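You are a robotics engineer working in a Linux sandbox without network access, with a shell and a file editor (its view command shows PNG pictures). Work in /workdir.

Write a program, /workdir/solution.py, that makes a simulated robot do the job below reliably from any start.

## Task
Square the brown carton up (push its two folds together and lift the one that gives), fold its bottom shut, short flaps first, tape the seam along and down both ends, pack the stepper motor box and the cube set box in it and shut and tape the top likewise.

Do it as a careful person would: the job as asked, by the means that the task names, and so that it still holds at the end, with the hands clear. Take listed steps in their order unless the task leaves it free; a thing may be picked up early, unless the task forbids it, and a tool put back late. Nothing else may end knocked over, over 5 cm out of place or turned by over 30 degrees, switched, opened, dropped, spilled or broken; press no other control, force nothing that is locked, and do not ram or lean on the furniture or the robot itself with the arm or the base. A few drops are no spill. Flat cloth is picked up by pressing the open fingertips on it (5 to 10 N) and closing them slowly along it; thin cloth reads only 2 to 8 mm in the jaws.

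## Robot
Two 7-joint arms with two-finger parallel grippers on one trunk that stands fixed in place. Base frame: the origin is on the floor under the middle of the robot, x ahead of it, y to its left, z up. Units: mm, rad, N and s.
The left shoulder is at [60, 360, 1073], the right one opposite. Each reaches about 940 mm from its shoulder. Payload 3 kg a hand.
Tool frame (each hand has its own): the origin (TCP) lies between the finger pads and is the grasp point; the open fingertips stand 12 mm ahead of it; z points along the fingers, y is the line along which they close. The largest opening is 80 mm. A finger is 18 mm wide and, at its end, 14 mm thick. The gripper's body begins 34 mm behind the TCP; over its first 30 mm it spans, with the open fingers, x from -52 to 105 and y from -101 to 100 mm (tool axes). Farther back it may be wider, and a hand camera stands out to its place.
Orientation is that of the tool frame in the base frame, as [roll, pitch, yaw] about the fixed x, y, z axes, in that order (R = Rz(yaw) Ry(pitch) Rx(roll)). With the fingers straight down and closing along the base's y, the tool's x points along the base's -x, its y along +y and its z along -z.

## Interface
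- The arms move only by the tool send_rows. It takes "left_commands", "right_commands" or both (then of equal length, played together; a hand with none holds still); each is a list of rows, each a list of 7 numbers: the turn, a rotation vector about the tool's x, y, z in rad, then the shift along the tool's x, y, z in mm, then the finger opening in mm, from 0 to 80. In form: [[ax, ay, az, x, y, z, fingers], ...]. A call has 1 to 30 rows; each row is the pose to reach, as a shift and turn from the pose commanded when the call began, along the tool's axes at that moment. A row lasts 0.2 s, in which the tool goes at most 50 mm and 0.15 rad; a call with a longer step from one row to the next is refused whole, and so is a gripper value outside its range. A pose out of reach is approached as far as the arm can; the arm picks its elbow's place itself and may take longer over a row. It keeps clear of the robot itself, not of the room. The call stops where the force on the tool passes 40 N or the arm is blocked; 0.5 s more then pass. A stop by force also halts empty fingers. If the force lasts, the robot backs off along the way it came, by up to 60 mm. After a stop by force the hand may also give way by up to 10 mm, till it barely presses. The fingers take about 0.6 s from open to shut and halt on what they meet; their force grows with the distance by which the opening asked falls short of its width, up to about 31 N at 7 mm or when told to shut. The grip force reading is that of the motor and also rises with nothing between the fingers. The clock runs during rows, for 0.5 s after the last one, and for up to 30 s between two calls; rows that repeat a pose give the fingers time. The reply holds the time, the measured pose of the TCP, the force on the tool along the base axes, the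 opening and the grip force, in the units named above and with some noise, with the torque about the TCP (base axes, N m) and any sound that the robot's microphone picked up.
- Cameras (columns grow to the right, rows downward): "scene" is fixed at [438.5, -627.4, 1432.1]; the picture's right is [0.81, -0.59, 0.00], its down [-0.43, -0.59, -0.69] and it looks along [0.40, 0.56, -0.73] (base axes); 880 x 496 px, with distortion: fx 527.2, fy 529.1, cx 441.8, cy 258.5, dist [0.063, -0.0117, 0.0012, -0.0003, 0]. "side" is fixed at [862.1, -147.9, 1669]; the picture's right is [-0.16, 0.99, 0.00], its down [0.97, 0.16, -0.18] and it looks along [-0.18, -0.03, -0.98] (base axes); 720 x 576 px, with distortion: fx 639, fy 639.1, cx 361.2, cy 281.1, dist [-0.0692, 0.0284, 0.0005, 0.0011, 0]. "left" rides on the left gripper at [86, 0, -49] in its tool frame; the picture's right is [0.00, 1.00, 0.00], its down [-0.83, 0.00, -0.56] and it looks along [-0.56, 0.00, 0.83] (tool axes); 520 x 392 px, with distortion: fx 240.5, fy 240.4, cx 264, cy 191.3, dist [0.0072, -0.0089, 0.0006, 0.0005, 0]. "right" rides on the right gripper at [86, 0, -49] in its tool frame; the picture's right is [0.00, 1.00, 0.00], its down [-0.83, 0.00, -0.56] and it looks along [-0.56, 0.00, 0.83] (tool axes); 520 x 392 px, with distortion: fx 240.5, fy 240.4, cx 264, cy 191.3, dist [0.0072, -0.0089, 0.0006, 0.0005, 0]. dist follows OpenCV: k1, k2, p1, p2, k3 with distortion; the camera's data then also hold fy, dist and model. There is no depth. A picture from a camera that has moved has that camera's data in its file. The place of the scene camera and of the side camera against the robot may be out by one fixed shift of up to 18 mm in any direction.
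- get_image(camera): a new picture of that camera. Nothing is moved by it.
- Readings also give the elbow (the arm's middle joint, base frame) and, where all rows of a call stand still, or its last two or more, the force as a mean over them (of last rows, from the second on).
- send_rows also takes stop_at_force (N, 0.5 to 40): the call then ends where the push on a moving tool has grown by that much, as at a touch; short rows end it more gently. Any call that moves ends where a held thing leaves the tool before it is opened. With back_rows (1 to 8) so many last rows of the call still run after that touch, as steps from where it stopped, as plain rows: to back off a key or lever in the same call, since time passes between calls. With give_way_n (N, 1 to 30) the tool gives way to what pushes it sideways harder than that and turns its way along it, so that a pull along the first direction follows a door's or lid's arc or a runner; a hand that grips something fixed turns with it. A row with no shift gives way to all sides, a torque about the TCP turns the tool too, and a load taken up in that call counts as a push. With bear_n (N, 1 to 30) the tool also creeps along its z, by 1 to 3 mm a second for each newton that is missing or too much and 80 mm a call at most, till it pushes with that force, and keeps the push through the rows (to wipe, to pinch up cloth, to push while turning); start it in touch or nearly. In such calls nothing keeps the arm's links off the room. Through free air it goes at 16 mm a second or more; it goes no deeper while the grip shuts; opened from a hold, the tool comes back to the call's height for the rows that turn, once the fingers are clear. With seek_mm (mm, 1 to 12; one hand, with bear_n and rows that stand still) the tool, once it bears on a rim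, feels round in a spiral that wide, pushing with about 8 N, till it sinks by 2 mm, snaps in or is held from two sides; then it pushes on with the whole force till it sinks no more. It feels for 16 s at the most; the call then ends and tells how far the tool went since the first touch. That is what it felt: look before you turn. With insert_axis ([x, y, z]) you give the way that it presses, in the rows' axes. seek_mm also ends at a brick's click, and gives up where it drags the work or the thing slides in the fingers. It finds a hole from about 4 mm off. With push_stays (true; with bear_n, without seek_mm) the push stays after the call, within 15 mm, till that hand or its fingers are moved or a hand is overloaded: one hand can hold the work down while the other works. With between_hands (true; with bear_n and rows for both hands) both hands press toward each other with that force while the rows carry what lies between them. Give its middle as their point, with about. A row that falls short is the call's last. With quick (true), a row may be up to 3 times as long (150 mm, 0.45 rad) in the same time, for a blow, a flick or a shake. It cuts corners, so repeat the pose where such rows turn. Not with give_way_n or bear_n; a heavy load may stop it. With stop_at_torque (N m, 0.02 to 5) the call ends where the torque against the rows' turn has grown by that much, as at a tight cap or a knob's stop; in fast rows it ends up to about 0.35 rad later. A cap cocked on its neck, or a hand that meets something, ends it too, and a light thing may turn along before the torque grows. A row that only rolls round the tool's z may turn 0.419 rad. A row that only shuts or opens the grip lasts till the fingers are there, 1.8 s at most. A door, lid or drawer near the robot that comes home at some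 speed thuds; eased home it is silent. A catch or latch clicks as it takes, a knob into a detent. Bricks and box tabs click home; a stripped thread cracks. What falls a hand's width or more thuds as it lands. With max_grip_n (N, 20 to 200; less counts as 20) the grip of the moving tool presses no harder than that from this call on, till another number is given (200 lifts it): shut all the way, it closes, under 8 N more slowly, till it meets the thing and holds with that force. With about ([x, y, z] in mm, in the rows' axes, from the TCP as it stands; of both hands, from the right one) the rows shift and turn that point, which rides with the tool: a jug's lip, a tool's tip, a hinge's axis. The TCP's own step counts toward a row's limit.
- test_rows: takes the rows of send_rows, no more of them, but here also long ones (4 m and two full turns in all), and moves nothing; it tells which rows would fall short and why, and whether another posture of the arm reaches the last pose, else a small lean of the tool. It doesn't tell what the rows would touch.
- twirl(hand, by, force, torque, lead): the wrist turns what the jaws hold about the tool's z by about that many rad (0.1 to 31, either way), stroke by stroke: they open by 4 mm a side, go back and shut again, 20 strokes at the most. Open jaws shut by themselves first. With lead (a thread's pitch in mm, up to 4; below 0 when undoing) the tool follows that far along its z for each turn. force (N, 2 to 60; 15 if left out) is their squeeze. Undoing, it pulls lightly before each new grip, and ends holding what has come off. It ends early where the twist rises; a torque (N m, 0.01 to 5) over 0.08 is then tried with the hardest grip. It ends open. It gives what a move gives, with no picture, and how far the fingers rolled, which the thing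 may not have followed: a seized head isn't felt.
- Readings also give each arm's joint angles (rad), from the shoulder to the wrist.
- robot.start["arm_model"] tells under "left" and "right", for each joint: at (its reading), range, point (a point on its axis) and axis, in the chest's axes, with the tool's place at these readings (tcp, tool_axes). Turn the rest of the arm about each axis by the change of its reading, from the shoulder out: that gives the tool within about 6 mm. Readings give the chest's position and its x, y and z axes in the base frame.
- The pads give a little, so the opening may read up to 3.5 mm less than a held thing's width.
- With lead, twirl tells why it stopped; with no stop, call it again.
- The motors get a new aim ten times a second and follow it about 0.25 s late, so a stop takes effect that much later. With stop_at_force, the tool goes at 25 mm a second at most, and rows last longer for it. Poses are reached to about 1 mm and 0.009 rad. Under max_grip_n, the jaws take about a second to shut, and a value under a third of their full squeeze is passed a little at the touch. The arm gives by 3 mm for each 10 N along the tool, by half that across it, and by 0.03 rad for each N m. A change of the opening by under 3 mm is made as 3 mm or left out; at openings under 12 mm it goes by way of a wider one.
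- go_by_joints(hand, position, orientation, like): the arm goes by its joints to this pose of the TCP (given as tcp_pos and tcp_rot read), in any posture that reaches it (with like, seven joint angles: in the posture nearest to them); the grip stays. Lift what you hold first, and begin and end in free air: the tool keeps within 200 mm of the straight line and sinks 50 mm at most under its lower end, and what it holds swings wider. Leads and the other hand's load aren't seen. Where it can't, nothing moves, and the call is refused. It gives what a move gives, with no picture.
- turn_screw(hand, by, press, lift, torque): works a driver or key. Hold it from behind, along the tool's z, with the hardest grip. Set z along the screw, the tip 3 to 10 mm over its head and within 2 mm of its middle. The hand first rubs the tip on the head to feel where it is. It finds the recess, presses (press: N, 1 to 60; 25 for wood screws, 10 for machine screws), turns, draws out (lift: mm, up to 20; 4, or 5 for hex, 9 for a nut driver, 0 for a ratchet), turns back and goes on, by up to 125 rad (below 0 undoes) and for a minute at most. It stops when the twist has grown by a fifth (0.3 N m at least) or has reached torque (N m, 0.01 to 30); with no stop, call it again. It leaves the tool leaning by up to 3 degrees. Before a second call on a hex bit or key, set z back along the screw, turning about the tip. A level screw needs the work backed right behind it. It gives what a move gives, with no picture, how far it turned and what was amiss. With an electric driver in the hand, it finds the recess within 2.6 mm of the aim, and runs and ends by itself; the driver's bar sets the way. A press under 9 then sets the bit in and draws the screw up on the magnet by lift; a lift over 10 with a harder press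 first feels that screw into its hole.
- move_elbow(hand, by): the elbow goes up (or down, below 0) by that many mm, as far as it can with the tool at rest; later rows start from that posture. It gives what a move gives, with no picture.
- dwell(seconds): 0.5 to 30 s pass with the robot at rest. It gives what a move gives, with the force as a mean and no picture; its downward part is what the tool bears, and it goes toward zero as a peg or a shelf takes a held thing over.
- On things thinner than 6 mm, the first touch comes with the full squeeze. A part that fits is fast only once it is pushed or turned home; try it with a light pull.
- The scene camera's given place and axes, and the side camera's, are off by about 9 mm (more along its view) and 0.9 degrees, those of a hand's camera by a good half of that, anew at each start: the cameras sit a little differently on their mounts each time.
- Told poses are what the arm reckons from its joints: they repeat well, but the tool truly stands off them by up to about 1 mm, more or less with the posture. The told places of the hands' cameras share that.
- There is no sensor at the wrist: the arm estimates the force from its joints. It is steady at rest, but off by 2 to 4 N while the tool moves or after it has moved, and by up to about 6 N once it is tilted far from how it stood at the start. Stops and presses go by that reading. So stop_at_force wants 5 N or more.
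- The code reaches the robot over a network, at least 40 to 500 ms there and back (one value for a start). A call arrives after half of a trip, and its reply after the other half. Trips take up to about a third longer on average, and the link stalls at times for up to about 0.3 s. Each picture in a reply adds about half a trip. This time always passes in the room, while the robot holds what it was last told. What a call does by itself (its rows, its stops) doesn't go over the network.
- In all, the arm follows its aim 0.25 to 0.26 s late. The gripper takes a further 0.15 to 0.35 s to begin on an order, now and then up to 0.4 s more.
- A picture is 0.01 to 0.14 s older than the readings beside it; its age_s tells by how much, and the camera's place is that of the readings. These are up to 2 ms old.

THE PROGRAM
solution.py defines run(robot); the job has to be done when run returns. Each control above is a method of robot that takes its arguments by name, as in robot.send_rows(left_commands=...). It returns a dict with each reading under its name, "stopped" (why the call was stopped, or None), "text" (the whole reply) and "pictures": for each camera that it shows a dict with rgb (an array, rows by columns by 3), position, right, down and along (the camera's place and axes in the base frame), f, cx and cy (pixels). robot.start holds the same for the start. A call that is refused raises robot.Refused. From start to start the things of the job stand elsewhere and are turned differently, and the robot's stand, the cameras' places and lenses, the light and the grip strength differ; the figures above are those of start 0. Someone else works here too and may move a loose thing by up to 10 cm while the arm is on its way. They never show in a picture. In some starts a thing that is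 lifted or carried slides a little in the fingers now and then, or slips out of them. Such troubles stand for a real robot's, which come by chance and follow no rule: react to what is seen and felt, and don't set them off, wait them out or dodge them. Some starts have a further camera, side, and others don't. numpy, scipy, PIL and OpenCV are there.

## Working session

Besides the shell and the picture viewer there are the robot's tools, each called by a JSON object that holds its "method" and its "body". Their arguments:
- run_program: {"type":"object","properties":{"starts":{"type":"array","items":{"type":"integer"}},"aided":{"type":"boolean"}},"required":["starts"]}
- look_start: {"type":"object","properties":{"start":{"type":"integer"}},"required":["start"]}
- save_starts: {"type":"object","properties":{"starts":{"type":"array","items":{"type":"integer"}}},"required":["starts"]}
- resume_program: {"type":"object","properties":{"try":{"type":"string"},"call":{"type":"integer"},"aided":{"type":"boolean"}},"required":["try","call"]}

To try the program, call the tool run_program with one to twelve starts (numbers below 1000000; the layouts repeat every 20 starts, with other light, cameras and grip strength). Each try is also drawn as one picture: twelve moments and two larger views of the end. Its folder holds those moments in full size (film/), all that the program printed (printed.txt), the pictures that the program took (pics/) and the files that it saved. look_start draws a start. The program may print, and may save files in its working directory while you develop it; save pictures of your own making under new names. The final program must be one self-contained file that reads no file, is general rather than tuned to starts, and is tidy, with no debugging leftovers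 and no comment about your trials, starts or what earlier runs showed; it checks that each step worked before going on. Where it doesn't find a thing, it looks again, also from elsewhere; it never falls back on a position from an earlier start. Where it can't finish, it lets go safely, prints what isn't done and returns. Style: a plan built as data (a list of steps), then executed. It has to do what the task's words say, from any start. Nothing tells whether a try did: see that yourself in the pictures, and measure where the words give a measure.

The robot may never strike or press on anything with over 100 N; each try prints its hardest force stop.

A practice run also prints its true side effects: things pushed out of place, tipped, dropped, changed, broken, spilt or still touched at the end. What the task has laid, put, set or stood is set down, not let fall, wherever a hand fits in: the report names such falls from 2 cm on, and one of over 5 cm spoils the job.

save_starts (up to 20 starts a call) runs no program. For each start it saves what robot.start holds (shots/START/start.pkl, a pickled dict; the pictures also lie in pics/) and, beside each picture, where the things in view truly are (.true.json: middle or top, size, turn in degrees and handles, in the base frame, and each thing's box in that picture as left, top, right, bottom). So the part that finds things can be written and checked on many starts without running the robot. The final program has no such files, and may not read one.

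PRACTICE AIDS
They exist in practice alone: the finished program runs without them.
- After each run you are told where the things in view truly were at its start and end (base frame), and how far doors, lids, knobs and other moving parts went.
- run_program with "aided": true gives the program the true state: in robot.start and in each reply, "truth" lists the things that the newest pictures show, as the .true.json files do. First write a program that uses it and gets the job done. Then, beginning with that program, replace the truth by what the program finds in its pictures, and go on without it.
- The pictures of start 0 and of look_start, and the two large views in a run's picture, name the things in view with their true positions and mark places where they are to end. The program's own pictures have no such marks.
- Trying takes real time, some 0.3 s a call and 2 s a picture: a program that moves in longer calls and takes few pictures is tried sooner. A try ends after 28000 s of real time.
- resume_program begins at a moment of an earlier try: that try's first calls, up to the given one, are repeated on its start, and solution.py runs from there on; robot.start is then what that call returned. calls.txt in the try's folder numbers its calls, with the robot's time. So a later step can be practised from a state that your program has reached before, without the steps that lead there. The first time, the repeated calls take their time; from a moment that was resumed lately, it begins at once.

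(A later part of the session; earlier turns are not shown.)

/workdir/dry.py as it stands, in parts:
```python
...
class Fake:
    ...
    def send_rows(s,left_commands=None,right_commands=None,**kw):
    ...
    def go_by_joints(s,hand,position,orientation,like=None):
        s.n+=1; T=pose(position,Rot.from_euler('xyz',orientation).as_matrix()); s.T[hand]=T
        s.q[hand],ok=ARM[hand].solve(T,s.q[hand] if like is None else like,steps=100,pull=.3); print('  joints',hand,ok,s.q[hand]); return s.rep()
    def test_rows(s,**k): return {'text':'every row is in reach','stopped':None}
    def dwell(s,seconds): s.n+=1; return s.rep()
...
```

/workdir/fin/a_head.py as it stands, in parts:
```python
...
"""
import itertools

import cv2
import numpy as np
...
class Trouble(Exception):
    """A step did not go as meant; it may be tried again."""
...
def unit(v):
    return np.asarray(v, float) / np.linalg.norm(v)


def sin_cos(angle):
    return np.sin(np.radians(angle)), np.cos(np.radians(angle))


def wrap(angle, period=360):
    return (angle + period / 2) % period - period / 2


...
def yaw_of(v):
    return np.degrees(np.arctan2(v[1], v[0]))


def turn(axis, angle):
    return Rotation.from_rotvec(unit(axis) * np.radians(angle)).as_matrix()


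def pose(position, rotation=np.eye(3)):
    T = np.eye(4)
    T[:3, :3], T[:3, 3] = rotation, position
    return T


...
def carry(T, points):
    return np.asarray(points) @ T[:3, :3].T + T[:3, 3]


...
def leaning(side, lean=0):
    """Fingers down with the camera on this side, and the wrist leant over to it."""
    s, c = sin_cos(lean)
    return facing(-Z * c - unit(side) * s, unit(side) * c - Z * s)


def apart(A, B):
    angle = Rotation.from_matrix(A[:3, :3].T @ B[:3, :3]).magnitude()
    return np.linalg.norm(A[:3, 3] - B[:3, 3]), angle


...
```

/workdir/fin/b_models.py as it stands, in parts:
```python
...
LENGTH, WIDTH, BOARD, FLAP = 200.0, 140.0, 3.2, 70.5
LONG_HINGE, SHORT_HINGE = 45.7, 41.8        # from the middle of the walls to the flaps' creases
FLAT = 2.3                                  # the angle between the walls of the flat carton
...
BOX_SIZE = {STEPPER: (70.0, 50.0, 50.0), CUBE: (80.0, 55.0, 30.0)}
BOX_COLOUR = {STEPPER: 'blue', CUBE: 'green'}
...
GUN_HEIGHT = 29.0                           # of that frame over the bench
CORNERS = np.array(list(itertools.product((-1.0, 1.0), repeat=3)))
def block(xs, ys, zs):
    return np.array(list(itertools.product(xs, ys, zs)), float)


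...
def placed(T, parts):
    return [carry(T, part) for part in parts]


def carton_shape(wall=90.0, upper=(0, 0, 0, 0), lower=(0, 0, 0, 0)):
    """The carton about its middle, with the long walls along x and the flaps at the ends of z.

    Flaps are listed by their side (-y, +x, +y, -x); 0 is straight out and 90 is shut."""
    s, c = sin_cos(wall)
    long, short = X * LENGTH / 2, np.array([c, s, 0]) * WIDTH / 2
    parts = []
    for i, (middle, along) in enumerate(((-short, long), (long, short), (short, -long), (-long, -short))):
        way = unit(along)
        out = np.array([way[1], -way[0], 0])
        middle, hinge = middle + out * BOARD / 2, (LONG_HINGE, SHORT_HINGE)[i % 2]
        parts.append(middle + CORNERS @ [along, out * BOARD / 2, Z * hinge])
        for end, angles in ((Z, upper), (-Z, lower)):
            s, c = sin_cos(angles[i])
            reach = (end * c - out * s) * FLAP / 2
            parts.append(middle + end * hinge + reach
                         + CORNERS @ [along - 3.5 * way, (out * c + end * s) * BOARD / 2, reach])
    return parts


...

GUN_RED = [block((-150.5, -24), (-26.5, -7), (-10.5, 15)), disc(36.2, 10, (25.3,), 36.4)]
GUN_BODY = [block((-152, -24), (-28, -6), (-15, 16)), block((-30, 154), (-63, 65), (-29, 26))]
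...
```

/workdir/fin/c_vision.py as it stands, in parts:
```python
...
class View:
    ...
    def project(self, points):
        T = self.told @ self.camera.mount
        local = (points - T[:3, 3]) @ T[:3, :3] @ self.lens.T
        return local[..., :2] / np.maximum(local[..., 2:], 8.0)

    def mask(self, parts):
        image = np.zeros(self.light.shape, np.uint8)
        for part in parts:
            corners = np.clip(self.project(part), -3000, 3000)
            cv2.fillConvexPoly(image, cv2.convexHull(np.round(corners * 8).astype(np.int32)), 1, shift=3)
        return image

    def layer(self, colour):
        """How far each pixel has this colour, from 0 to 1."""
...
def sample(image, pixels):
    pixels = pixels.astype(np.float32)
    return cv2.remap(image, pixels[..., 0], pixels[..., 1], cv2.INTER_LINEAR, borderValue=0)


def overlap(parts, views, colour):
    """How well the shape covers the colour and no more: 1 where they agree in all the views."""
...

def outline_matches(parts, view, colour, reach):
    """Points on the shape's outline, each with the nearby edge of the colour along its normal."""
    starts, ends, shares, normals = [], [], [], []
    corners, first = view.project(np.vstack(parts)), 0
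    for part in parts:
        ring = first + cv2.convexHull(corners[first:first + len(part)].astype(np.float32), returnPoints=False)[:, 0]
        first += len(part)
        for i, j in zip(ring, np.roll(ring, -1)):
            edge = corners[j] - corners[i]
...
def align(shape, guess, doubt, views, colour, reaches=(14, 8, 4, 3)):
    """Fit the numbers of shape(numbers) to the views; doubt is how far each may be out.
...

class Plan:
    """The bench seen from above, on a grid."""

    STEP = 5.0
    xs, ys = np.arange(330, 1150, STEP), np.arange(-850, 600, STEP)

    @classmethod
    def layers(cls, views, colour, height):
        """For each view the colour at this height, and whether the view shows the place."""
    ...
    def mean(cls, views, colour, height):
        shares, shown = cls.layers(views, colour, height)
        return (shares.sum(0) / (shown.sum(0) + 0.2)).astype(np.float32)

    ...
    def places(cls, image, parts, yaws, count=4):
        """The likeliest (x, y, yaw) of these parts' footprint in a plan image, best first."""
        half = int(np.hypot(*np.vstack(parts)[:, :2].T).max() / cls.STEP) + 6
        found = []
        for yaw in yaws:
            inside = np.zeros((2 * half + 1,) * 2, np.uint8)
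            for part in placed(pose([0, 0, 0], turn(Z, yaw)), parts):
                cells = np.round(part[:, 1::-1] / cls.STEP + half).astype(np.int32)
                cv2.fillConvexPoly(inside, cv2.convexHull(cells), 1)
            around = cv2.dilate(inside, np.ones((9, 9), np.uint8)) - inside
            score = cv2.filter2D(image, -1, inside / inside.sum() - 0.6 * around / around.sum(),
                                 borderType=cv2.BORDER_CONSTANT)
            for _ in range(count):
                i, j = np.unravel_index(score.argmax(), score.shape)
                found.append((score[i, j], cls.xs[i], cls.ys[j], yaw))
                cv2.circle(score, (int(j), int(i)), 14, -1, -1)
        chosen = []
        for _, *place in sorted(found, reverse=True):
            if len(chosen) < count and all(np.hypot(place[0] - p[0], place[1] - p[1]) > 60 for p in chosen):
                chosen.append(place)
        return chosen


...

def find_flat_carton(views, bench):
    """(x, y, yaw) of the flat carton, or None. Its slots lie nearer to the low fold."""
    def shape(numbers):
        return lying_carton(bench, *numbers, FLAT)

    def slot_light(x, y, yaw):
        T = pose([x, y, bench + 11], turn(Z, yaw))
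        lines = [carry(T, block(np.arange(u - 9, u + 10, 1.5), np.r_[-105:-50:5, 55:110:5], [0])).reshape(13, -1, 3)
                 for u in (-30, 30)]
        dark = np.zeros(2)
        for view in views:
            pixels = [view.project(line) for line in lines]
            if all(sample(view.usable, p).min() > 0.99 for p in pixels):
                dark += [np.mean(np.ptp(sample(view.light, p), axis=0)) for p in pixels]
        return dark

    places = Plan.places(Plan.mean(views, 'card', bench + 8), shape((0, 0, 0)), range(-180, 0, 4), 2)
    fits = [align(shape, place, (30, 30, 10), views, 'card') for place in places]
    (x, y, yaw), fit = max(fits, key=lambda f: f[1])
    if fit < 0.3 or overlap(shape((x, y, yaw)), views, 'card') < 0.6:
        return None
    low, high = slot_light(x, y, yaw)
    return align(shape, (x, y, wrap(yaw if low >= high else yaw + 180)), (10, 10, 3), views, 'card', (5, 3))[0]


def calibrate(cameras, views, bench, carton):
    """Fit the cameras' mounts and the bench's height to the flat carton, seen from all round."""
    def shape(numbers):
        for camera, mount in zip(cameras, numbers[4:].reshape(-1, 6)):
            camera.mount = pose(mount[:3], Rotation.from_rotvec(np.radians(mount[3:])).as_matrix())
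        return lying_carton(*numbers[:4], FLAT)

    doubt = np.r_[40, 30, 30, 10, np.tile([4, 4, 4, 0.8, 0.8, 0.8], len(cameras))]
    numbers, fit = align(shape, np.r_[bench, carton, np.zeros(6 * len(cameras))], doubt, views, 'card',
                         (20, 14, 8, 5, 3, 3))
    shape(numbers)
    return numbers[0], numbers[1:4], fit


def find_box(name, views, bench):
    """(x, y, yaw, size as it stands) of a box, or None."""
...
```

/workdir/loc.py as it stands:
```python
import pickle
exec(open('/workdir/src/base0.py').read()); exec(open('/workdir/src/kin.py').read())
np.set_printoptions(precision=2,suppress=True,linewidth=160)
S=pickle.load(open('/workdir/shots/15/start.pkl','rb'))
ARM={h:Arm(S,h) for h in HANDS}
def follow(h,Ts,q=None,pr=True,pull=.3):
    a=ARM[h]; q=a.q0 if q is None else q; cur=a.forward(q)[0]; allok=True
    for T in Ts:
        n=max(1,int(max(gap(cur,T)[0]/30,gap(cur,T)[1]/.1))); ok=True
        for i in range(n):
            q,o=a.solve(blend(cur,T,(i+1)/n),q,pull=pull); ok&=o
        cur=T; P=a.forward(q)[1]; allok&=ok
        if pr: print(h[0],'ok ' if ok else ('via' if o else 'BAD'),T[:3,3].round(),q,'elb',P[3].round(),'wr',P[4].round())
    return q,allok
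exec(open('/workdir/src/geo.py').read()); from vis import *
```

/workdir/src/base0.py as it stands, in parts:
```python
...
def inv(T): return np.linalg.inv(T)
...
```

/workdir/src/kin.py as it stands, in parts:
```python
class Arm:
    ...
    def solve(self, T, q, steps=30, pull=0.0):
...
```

```bash
cd /workdir; cp -r fin fin_old; python - <<'E'
import re
s=open('fin/a_head.py').read()
s=s.replace("import itertools\n","import itertools\nfrom dataclasses import dataclass, replace\n")
s=s[:s.index("def apart")]+'''def fingertip(point, rotation, edge=0):
    """The tool pose that has the fingers' end at this point; edge 1 is their edge by the camera."""
    return pose(point - rotation @ [9 * edge, 0, 12], rotation)


def flat_distance(a, b):
    return np.hypot(a[0] - b[0], a[1] - b[1])


'''
open('fin/a_head.py','w').write(s)
s=open('fin/b_models.py').read()
a=s.index("def carton_shape"); b=s.index("GUN_RED =")
s=s[:a]+'''def lowest(parts):
    return np.vstack(parts)[:, 2].min()


def highest(parts):
    return np.vstack(parts)[:, 2].max()


@dataclass(frozen=True)
class Carton:
    """The carton at rest on the bench.

    Its frame lies at its middle, with x along the long walls and z toward the end that is worked on.
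    Flaps are listed by their side (-y, +x, +y, -x); 0 is straight out and 90 is shut."""
    bench: float
    x: float
    y: float
    yaw: float
    wall: float = FLAT
    flaps: tuple = (0, 0, 0, 0)
    other_flaps: float = 0
    roll: float = 90
    pitch: float = 0

    def shape(self):
        s, c = sin_cos(self.wall)
        long, short = X * LENGTH / 2, np.array([c, s, 0]) * WIDTH / 2
        parts = []
        for i, (middle, along) in enumerate(((-short, long), (long, short), (short, -long), (-long, -short))):
            way = unit(along)
            out = np.array([way[1], -way[0], 0])
            middle, hinge = middle + out * BOARD / 2, (LONG_HINGE, SHORT_HINGE)[i % 2]
            parts.append(middle + CORNERS @ [along, out * BOARD / 2, Z * hinge])
            for end, angle in ((Z, self.flaps[i]), (-Z, self.other_flaps)):
                s, c = sin_cos(angle)
                reach = (end * c - out * s) * FLAP / 2
                parts.append(middle + end * hinge + reach
                             + CORNERS @ [along - 3.5 * way, (out * c + end * s) * BOARD / 2, reach])
        return parts

    def axes(self):
        return Rotation.from_euler('xyz', [self.roll, self.pitch, self.yaw], degrees=True).as_matrix()

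    def parts(self):
        parts = placed(pose([self.x, self.y, 0], self.axes()), self.shape())
        return [part + rise for rise in [Z * (self.bench - lowest(parts))] for part in parts]

    def frame(self):
        return pose(np.mean(self.parts()[::3], axis=(0, 1)), self.axes())

    def mouth(self):
        """The same frame, at the level of the long flaps' creases."""
        return self.frame() @ pose(Z * LONG_HINGE)


@dataclass(frozen=True)
class Box:
    """A box at rest on a level; its size is given as it stands, the longer side first."""
    level: float
    x: float
    y: float
    yaw: float
    size: tuple

    def frame(self):
        return pose([self.x, self.y, self.level], turn(Z, self.yaw))

    def parts(self):
        return placed(self.frame(), [(CORNERS + Z) * self.size / 2])


'''+s[b:]
open('fin/b_models.py','w').write(s)

s=open('fin/c_vision.py').read()
s=s.replace("class Plan:","class Map:").replace("Plan.","Map.").replace("in a plan image","in a map")
a=s.index("def find_flat_carton")
s=s[:a]+'''def find_flat_carton(views, bench):
    """The flat carton or None; its yaw runs from the fold nearer to its slots to the other."""
    def shape(numbers):
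        return Carton(bench, *numbers).parts()

    def slot_contrast(x, y, yaw):
        T = pose([x, y, bench + 11], turn(Z, yaw))
        lines = [carry(T, block(np.arange(u - 9, u + 10, 1.5), np.r_[-105:-50:5, 55:110:5], [0])).reshape(13, -1, 3)
                 for u in (-30, 30)]
        contrast = np.zeros(2)
        for view in views:
            pixels = [view.project(line) for line in lines]
            if all(sample(view.usable, p).min() > 0.99 for p in pixels):
                contrast += [np.mean(np.ptp(sample(view.light, p), axis=0)) for p in pixels]
        return contrast

    places = Map.places(Map.mean(views, 'card', bench + 8), shape((0, 0, 0)), range(-180, 0, 4), 2)
    (x, y, yaw), fit = max((align(shape, p, (30, 30, 10), views, 'card') for p in places), key=lambda f: f[1])
    near, far = slot_contrast(x, y, yaw)
    if fit < 0.3 or overlap(shape((x, y, yaw)), views, 'card') < 0.6 or near == far:
        return None
    place, _ = align(shape, (x, y, wrap(yaw if near > far else yaw + 180)), (10, 10, 3), views, 'card', (5, 3))
    return Carton(bench, *place)


def calibrate(cameras, views, carton):
    """Fit the cameras' mounts and the bench's height to the flat carton, seen from all round."""
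    def shape(numbers):
        for camera, mount in zip(cameras, numbers[4:].reshape(-1, 6)):
            camera.mount = pose(mount[:3], Rotation.from_rotvec(np.radians(mount[3:])).as_matrix())
        return Carton(*numbers[:4]).parts()

    guess = np.r_[carton.bench, carton.x, carton.y, carton.yaw, np.zeros(6 * len(cameras))]
    doubt = np.r_[40, 30, 30, 10, np.tile([4, 4, 4, 0.8, 0.8, 0.8], len(cameras))]
    numbers, fit = align(shape, guess, doubt, views, 'card', (20, 14, 8, 5, 3, 3))
    shape(numbers)
    return Carton(*numbers[:4]) if fit > 0.6 else None


def find_carton(views, expected):
    """The carton, lying or standing as expected but anywhere near and with its folds measured, or None."""
    def carton(numbers):
        return replace(expected, x=numbers[0], y=numbers[1], yaw=numbers[2], wall=numbers[3],
                       flaps=tuple(numbers[4:]))

    def shape(numbers):
        return carton(numbers).parts()

    upright = expected.roll == expected.pitch == 0
    guess = np.r_[expected.x, expected.y, expected.yaw, expected.wall, expected.flaps]
    doubt = np.r_[40, 40, 15, 40 if expected.roll else 0.5 if expected.other_flaps else 6, [45 if upright else 2] * 4]
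    numbers = search(shape, guess, doubt, views, 'card')
    numbers, fit = align(shape, numbers, np.minimum(doubt, 12), views, 'card', (8, 5, 3))
    return carton(numbers) if fit > 0.6 and overlap(shape(numbers), views, 'card') > 0.75 else None


def tape_shown(carton, views):
    """How much of the far end, the seam and the near end bears tape, each from 0 to 1."""
    mouth, shares, across = carton.mouth(), [], (-14, 14)
    for points, out in ((block([103], across, range(-44, -6, 4)), X), (block(range(-96, 97, 6), across, [2]), Z),
                        (block([-103], across, range(-44, -6, 4)), -X)):
        points, out = carry(mouth, points), mouth[:3, :3] @ out
        view = max(views, key=lambda v: unit(v.told[:3, 3] - points.mean(0)) @ out)
        shares.append(np.mean(sample(view.layer('tape'), view.project(points[None])) > 0.5))
    return shares


def refit_box(name, box, views, reaches=(14, 8, 4, 3)):
    """The box fitted from about where it is, and how well it then agrees with the views."""
    def shape(numbers):
        return Box(box.level, *numbers, box.size).parts()

    place, fit = align(shape, (box.x, box.y, box.yaw), (40, 40, 60), views, BOX_COLOUR[name], reaches)
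    return Box(box.level, *place, box.size), (fit + overlap(shape(place), views, BOX_COLOUR[name])) / 2


def find_box(name, views, level):
    """The box, on whichever face it rests, or None."""
    colour, (a, b, c) = BOX_COLOUR[name], BOX_SIZE[name]
    best, score = None, 0.55
    for x, y, _ in Map.places(Map.mean(views, colour, level + c * 0.6), [CORNERS * 28], [0], 3):
        near = [v for v in views if overlap([CORNERS * 15 + [x, y, level + 20]], [v], colour) > 0.05]
        for size, yaw in itertools.product({(a, b, c), (a, c, b), (b, c, a)} if near else (), (0, 45, 90, 135)):
            box, worth = refit_box(name, Box(level, x, y, yaw, size), near, (20, 10, 5, 3))
            worth += 0.03 * (size == (a, b, c))
            if worth > score:
                best, score = box, worth
    return best


def find_gun(views, bench):
    """The pose of the tape gun as it lies on the bench, or None."""
    def frame(numbers):
        return pose([*numbers[:2], bench + GUN_HEIGHT], turn(Z, numbers[2]))

    def shape(numbers):
        return placed(frame(numbers), GUN_RED)

    places = Map.places(Map.mean(views, 'red', bench + 45), GUN_RED, range(-180, 180, 6), 2)
    place, fit = max((align(shape, p, (30, 30, 15), views, 'red') for p in places), key=lambda f: f[1])
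    return frame(place) if fit > 0.4 and overlap(shape(place), views, 'red') > 0.6 else None


'''
s=s.replace('''def outline_matches(''','''def search(shape, guess, doubt, views, colour):
    """Roughly fit the numbers of shape(numbers), one at a time, so that the shape covers the colour."""
    votes = [(2 * view.layer(colour) - 1) * view.usable for view in views]

    def worth(values):
        parts = shape(values)
        return (sum(vote[view.mask(parts) > 0].sum() for view, vote in zip(views, votes))
                - 40 * np.sum(np.abs(values - guess) / doubt))

    numbers = guess
    for scale, loose in ((1, 3), (0.3, 3), (1, None), (0.3, None), (0.1, None)):
        for i in np.flatnonzero(doubt[:loose] > 3):
            steps = np.outer(np.linspace(-2, 2, 9) * doubt[i] * scale, np.eye(len(guess))[i])
            numbers = max(numbers + steps, key=worth)
    return numbers


def outline_matches(''')
open('fin/c_vision.py','w').write(s)
E
cat > fin/d_arms.py <<'E'
# ---------------------------------------------------------------- moving

HANDS = ('left', 'right')
SIDE = {'left': 1, 'right': -1}
SHOULDER = {hand: np.array([60.0, 360.0 * SIDE[hand], 1073.0]) for hand in HANDS}
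WRIST_MIDDLE = {'left': -65, 'right': 40}       # the middle of the yaws that each wrist can take
DOWN = leaning(-X)
REST = {hand: pose([500, 360 * SIDE[hand], 1080], DOWN) for hand in HANDS}
EASY_JOINTS = [0.0, 0.0, 0.0, 2.1, 0.0, 1.0, 0.0]


def coordinates(hand, T):
    """A pose as position, tilt from straight down and yaw; a line in these never overwinds the wrist."""
    axis = np.cross(-Z, T[:3, 2])
    tilt = axis * np.arctan2(np.linalg.norm(axis), -T[2, 2]) / (np.linalg.norm(axis) + 1e-9)
    yaw = yaw_of(Rotation.from_rotvec(-tilt).apply(-T[:3, 0]))
    return np.r_[T[:3, 3], np.degrees(tilt), WRIST_MIDDLE[hand] + wrap(yaw - WRIST_MIDDLE[hand])]


def line(hand, start, end, count):
    """So many poses from just after start to end."""
    return [pose(c[:3], Rotation.from_rotvec(np.radians(c[3:6])).as_matrix() @ turn(Z, c[6]) @ DOWN)
            for c in np.linspace(coordinates(hand, start), coordinates(hand, end), count + 1)[1:]]


def within_arm(hand, T):
    """A first, rough test of reach."""
    return np.linalg.norm(T[:3, 3] - 210 * T[:3, 2] - SHOULDER[hand]) < 800


class Arms:
    """Both arms. A way is a pose or a list of poses; the hands pass those of their ways together."""

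    def __init__(self, robot):
        self.robot, self.reply, self.sounds = robot, robot.start, []
        self.aim = {hand: self.at(hand) for hand in HANDS}
        self.grip = {hand: min(max(self.opening(hand), 0), 80) for hand in HANDS}

    def at(self, hand):
        return pose(self.reply[hand + '_tcp_pos'],
                    Rotation.from_euler('xyz', self.reply[hand + '_tcp_rot']).as_matrix())

    def force(self, hand):
        return np.array(self.reply[hand + '_contact_force'])

    def opening(self, hand):
        return self.reply[hand + '_opening']

    def paths(self, ways, step, spin):
        """The ways cut into steps of at most so many mm and degrees."""
        ways = {hand: way if isinstance(way, list) else [way] for hand, way in ways.items()}
        paths = {hand: [self.aim[hand]] for hand in ways}
        for k in range(max(map(len, ways.values()))):
            legs = {hand: (paths[hand][-1], way[min(k, len(way) - 1)]) for hand, way in ways.items()}
            spans = [coordinates(hand, end) - coordinates(hand, start) for hand, (start, end) in legs.items()]
            count = max(max(np.linalg.norm(d[:3]) / step, (np.linalg.norm(d[3:6]) + abs(d[6])) / spin) for d in spans)
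            for hand, leg in legs.items():
                paths[hand] += line(hand, *leg, int(np.ceil(count - 1e-3)))
        return {hand: path[1:] for hand, path in paths.items()}

    def commands(self, paths):
        rows = {}
        for hand, path in paths.items():
            steps = [np.linalg.inv(self.aim[hand]) @ T for T in path]
            rows[hand + '_commands'] = [np.r_[Rotation.from_matrix(T[:3, :3]).as_rotvec(), T[:3, 3],
                                              self.grip[hand]].tolist() for T in steps]
        return rows

    def reaches(self, **ways):
        paths = {hand: path or [self.aim[hand]] for hand, path in self.paths(ways, 250, 45).items()}
        try:
            return self.robot.test_rows(**self.commands(paths))['text'].startswith('every row is in reach')
        except self.robot.Refused:
            return False

    def move(self, step=40, spin=8, settle=0, grips=None, touch=None, **ways):
        """Follow the ways. With touch (N), stop at such a push and tell whether there was one."""
        self.grip.update(grips or {})
        paths = self.paths(ways, step, spin)
        for hand, path in paths.items():
            path += (path or [self.aim[hand]])[-1:] * settle
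        for first in range(0, max(map(len, paths.values())), 30):
            part = {hand: path[first:first + 30] for hand, path in paths.items()}
            self.hear(self.robot.send_rows(**self.commands(part), **({'stop_at_force': touch} if touch else {})))
            stopped = self.reply['stopped'] or ('out of reach' in self.reply['text'] and 'a pose is out of reach')
            if stopped:
                self.aim.update({hand: self.at(hand) for hand in paths})
                if touch and 'as was asked' in stopped:
                    return True
                raise Trouble(stopped.split(';')[0])
            self.aim.update({hand: path[-1] for hand, path in part.items()})
        return False

    def hear(self, reply):
        self.reply = reply
        self.sounds += [word for text in reply['text'].split('\n') if text.startswith('heard')
                        for word in text.replace(',', ' ').split()[1:]]

    def jaws(self, **grips):
        self.move(settle=5, grips=grips, **{hand: self.aim[hand] for hand in grips})

    def wait(self, seconds):
        self.hear(self.robot.dwell(seconds=seconds))

    def ease(self, hand):
        """Take an easy posture at the present pose, which also makes the aim exact again."""
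        T = self.aim[hand]
        try:
            self.hear(self.robot.go_by_joints(
                hand=hand, position=T[:3, 3].tolist(), like=EASY_JOINTS,
                orientation=Rotation.from_matrix(T[:3, :3]).as_euler('xyz').tolist()))
        except self.robot.Refused:
            return
        if self.reply['stopped']:
            self.aim[hand] = self.at(hand)


E
python - <<'E'
exec(open('/workdir/loc.py').read())
for h in HANDS:
    print(ARM[h].range.T)
    q,ok=ARM[h].solve(pose([500,360*(1 if h=='left' else -1),1080],DOWN),ARM[h].q0,pull=.3,steps=100); print(q,ok)
E
grep -h -A3 "out of reach" runs/*/printed.txt | head -8; grep -h "rip\|snap" runs/022*/printed.txt | head -30
```

```text
[[-2.86 -1.73 -2.86  0.1  -2.86 -0.58 -3.65]
 [ 2.86  1.73  2.86  3.04  2.86  3.12  2.08]]
[ 0.02 -0.33 -0.02  2.4  -0.01  1.07  0.01] True
[[-2.86 -1.73 -2.86  0.1  -2.86 -0.58 -3.65]
 [ 2.86  1.73  2.86  3.04  2.86  3.12  2.08]]
[ 0.06 -0.33 -0.05  2.4  -0.02  1.07  0.02] True
['left hand out of reach, approached as far as the arm can: row 9 (row 9: the arm would meet the other arm; short by 7.0 mm and 0.035 rad)', "left joints allow a turn about the tool's z of: [0.0, -0.524]", "right joints allow a turn about the tool's z of: [0.175, -1.571]"]
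--
  ! 232 left hand out of reach, approached as far as the arm can: row 28 (row 28: the arm is stretched; short by 34.0 mm and 0.0 rad)
short left 35.8 0.007
  ! 233 left hand out of reach, approached as far as the arm can: row 6 (row 6: the arm is stretched; short by 4.0 mm and 0.0 rad)
short left 32.5 0.006
  ! 238 left hand out of reach, approached as far as the arm can: row 13 (row 13: the arm is stretched; short by 36.0 mm and 0.0 rad)
short left 142.3 0.005
138 -25.0 11.5 0.0 |-25.0 14.0 tq0.17 Fs-3.3 Fz8.0 o21.8 rip
139 -10.0 11.5 0.0 |-10.0 14.1 tq0.17 Fs-3.9 Fz10.0 o21.8 rip
145 5.0 11.5 10.0 |2.2 14.0 tq-0.29 Fs-4.0 Fz9.5 o21.8 rip
147 35.0 11.5 30.0 |31.2 13.3 tq-0.56 Fs-3.3 Fz6.2 o21.8 rip
148 50.0 11.5 40.0 |46.4 13.1 tq-0.51 Fs-0.6 Fz5.1 o21.8 rip
149 65.0 11.5 50.0 |63.3 12.7 tq-0.30 Fs0.1 Fz1.7 o21.8 rip
150 80.0 11.5 60.0 |79.1 12.2 tq-0.25 Fs-1.1 Fz1.9 o21.8 rip
151 92.0 11.5 60.0 |90.5 12.1 tq-0.23 Fs-1.6 Fz1.7 o21.8 rip
157 113 -8 90 |113.4 -14.5 tq0.49 Fs1.1 Fz-4.1 o22.2 rip
166 114 -50 35 |113.6 -52.1 tq0.37 Fs2.1 Fz-5.1 o22.2 snap
```

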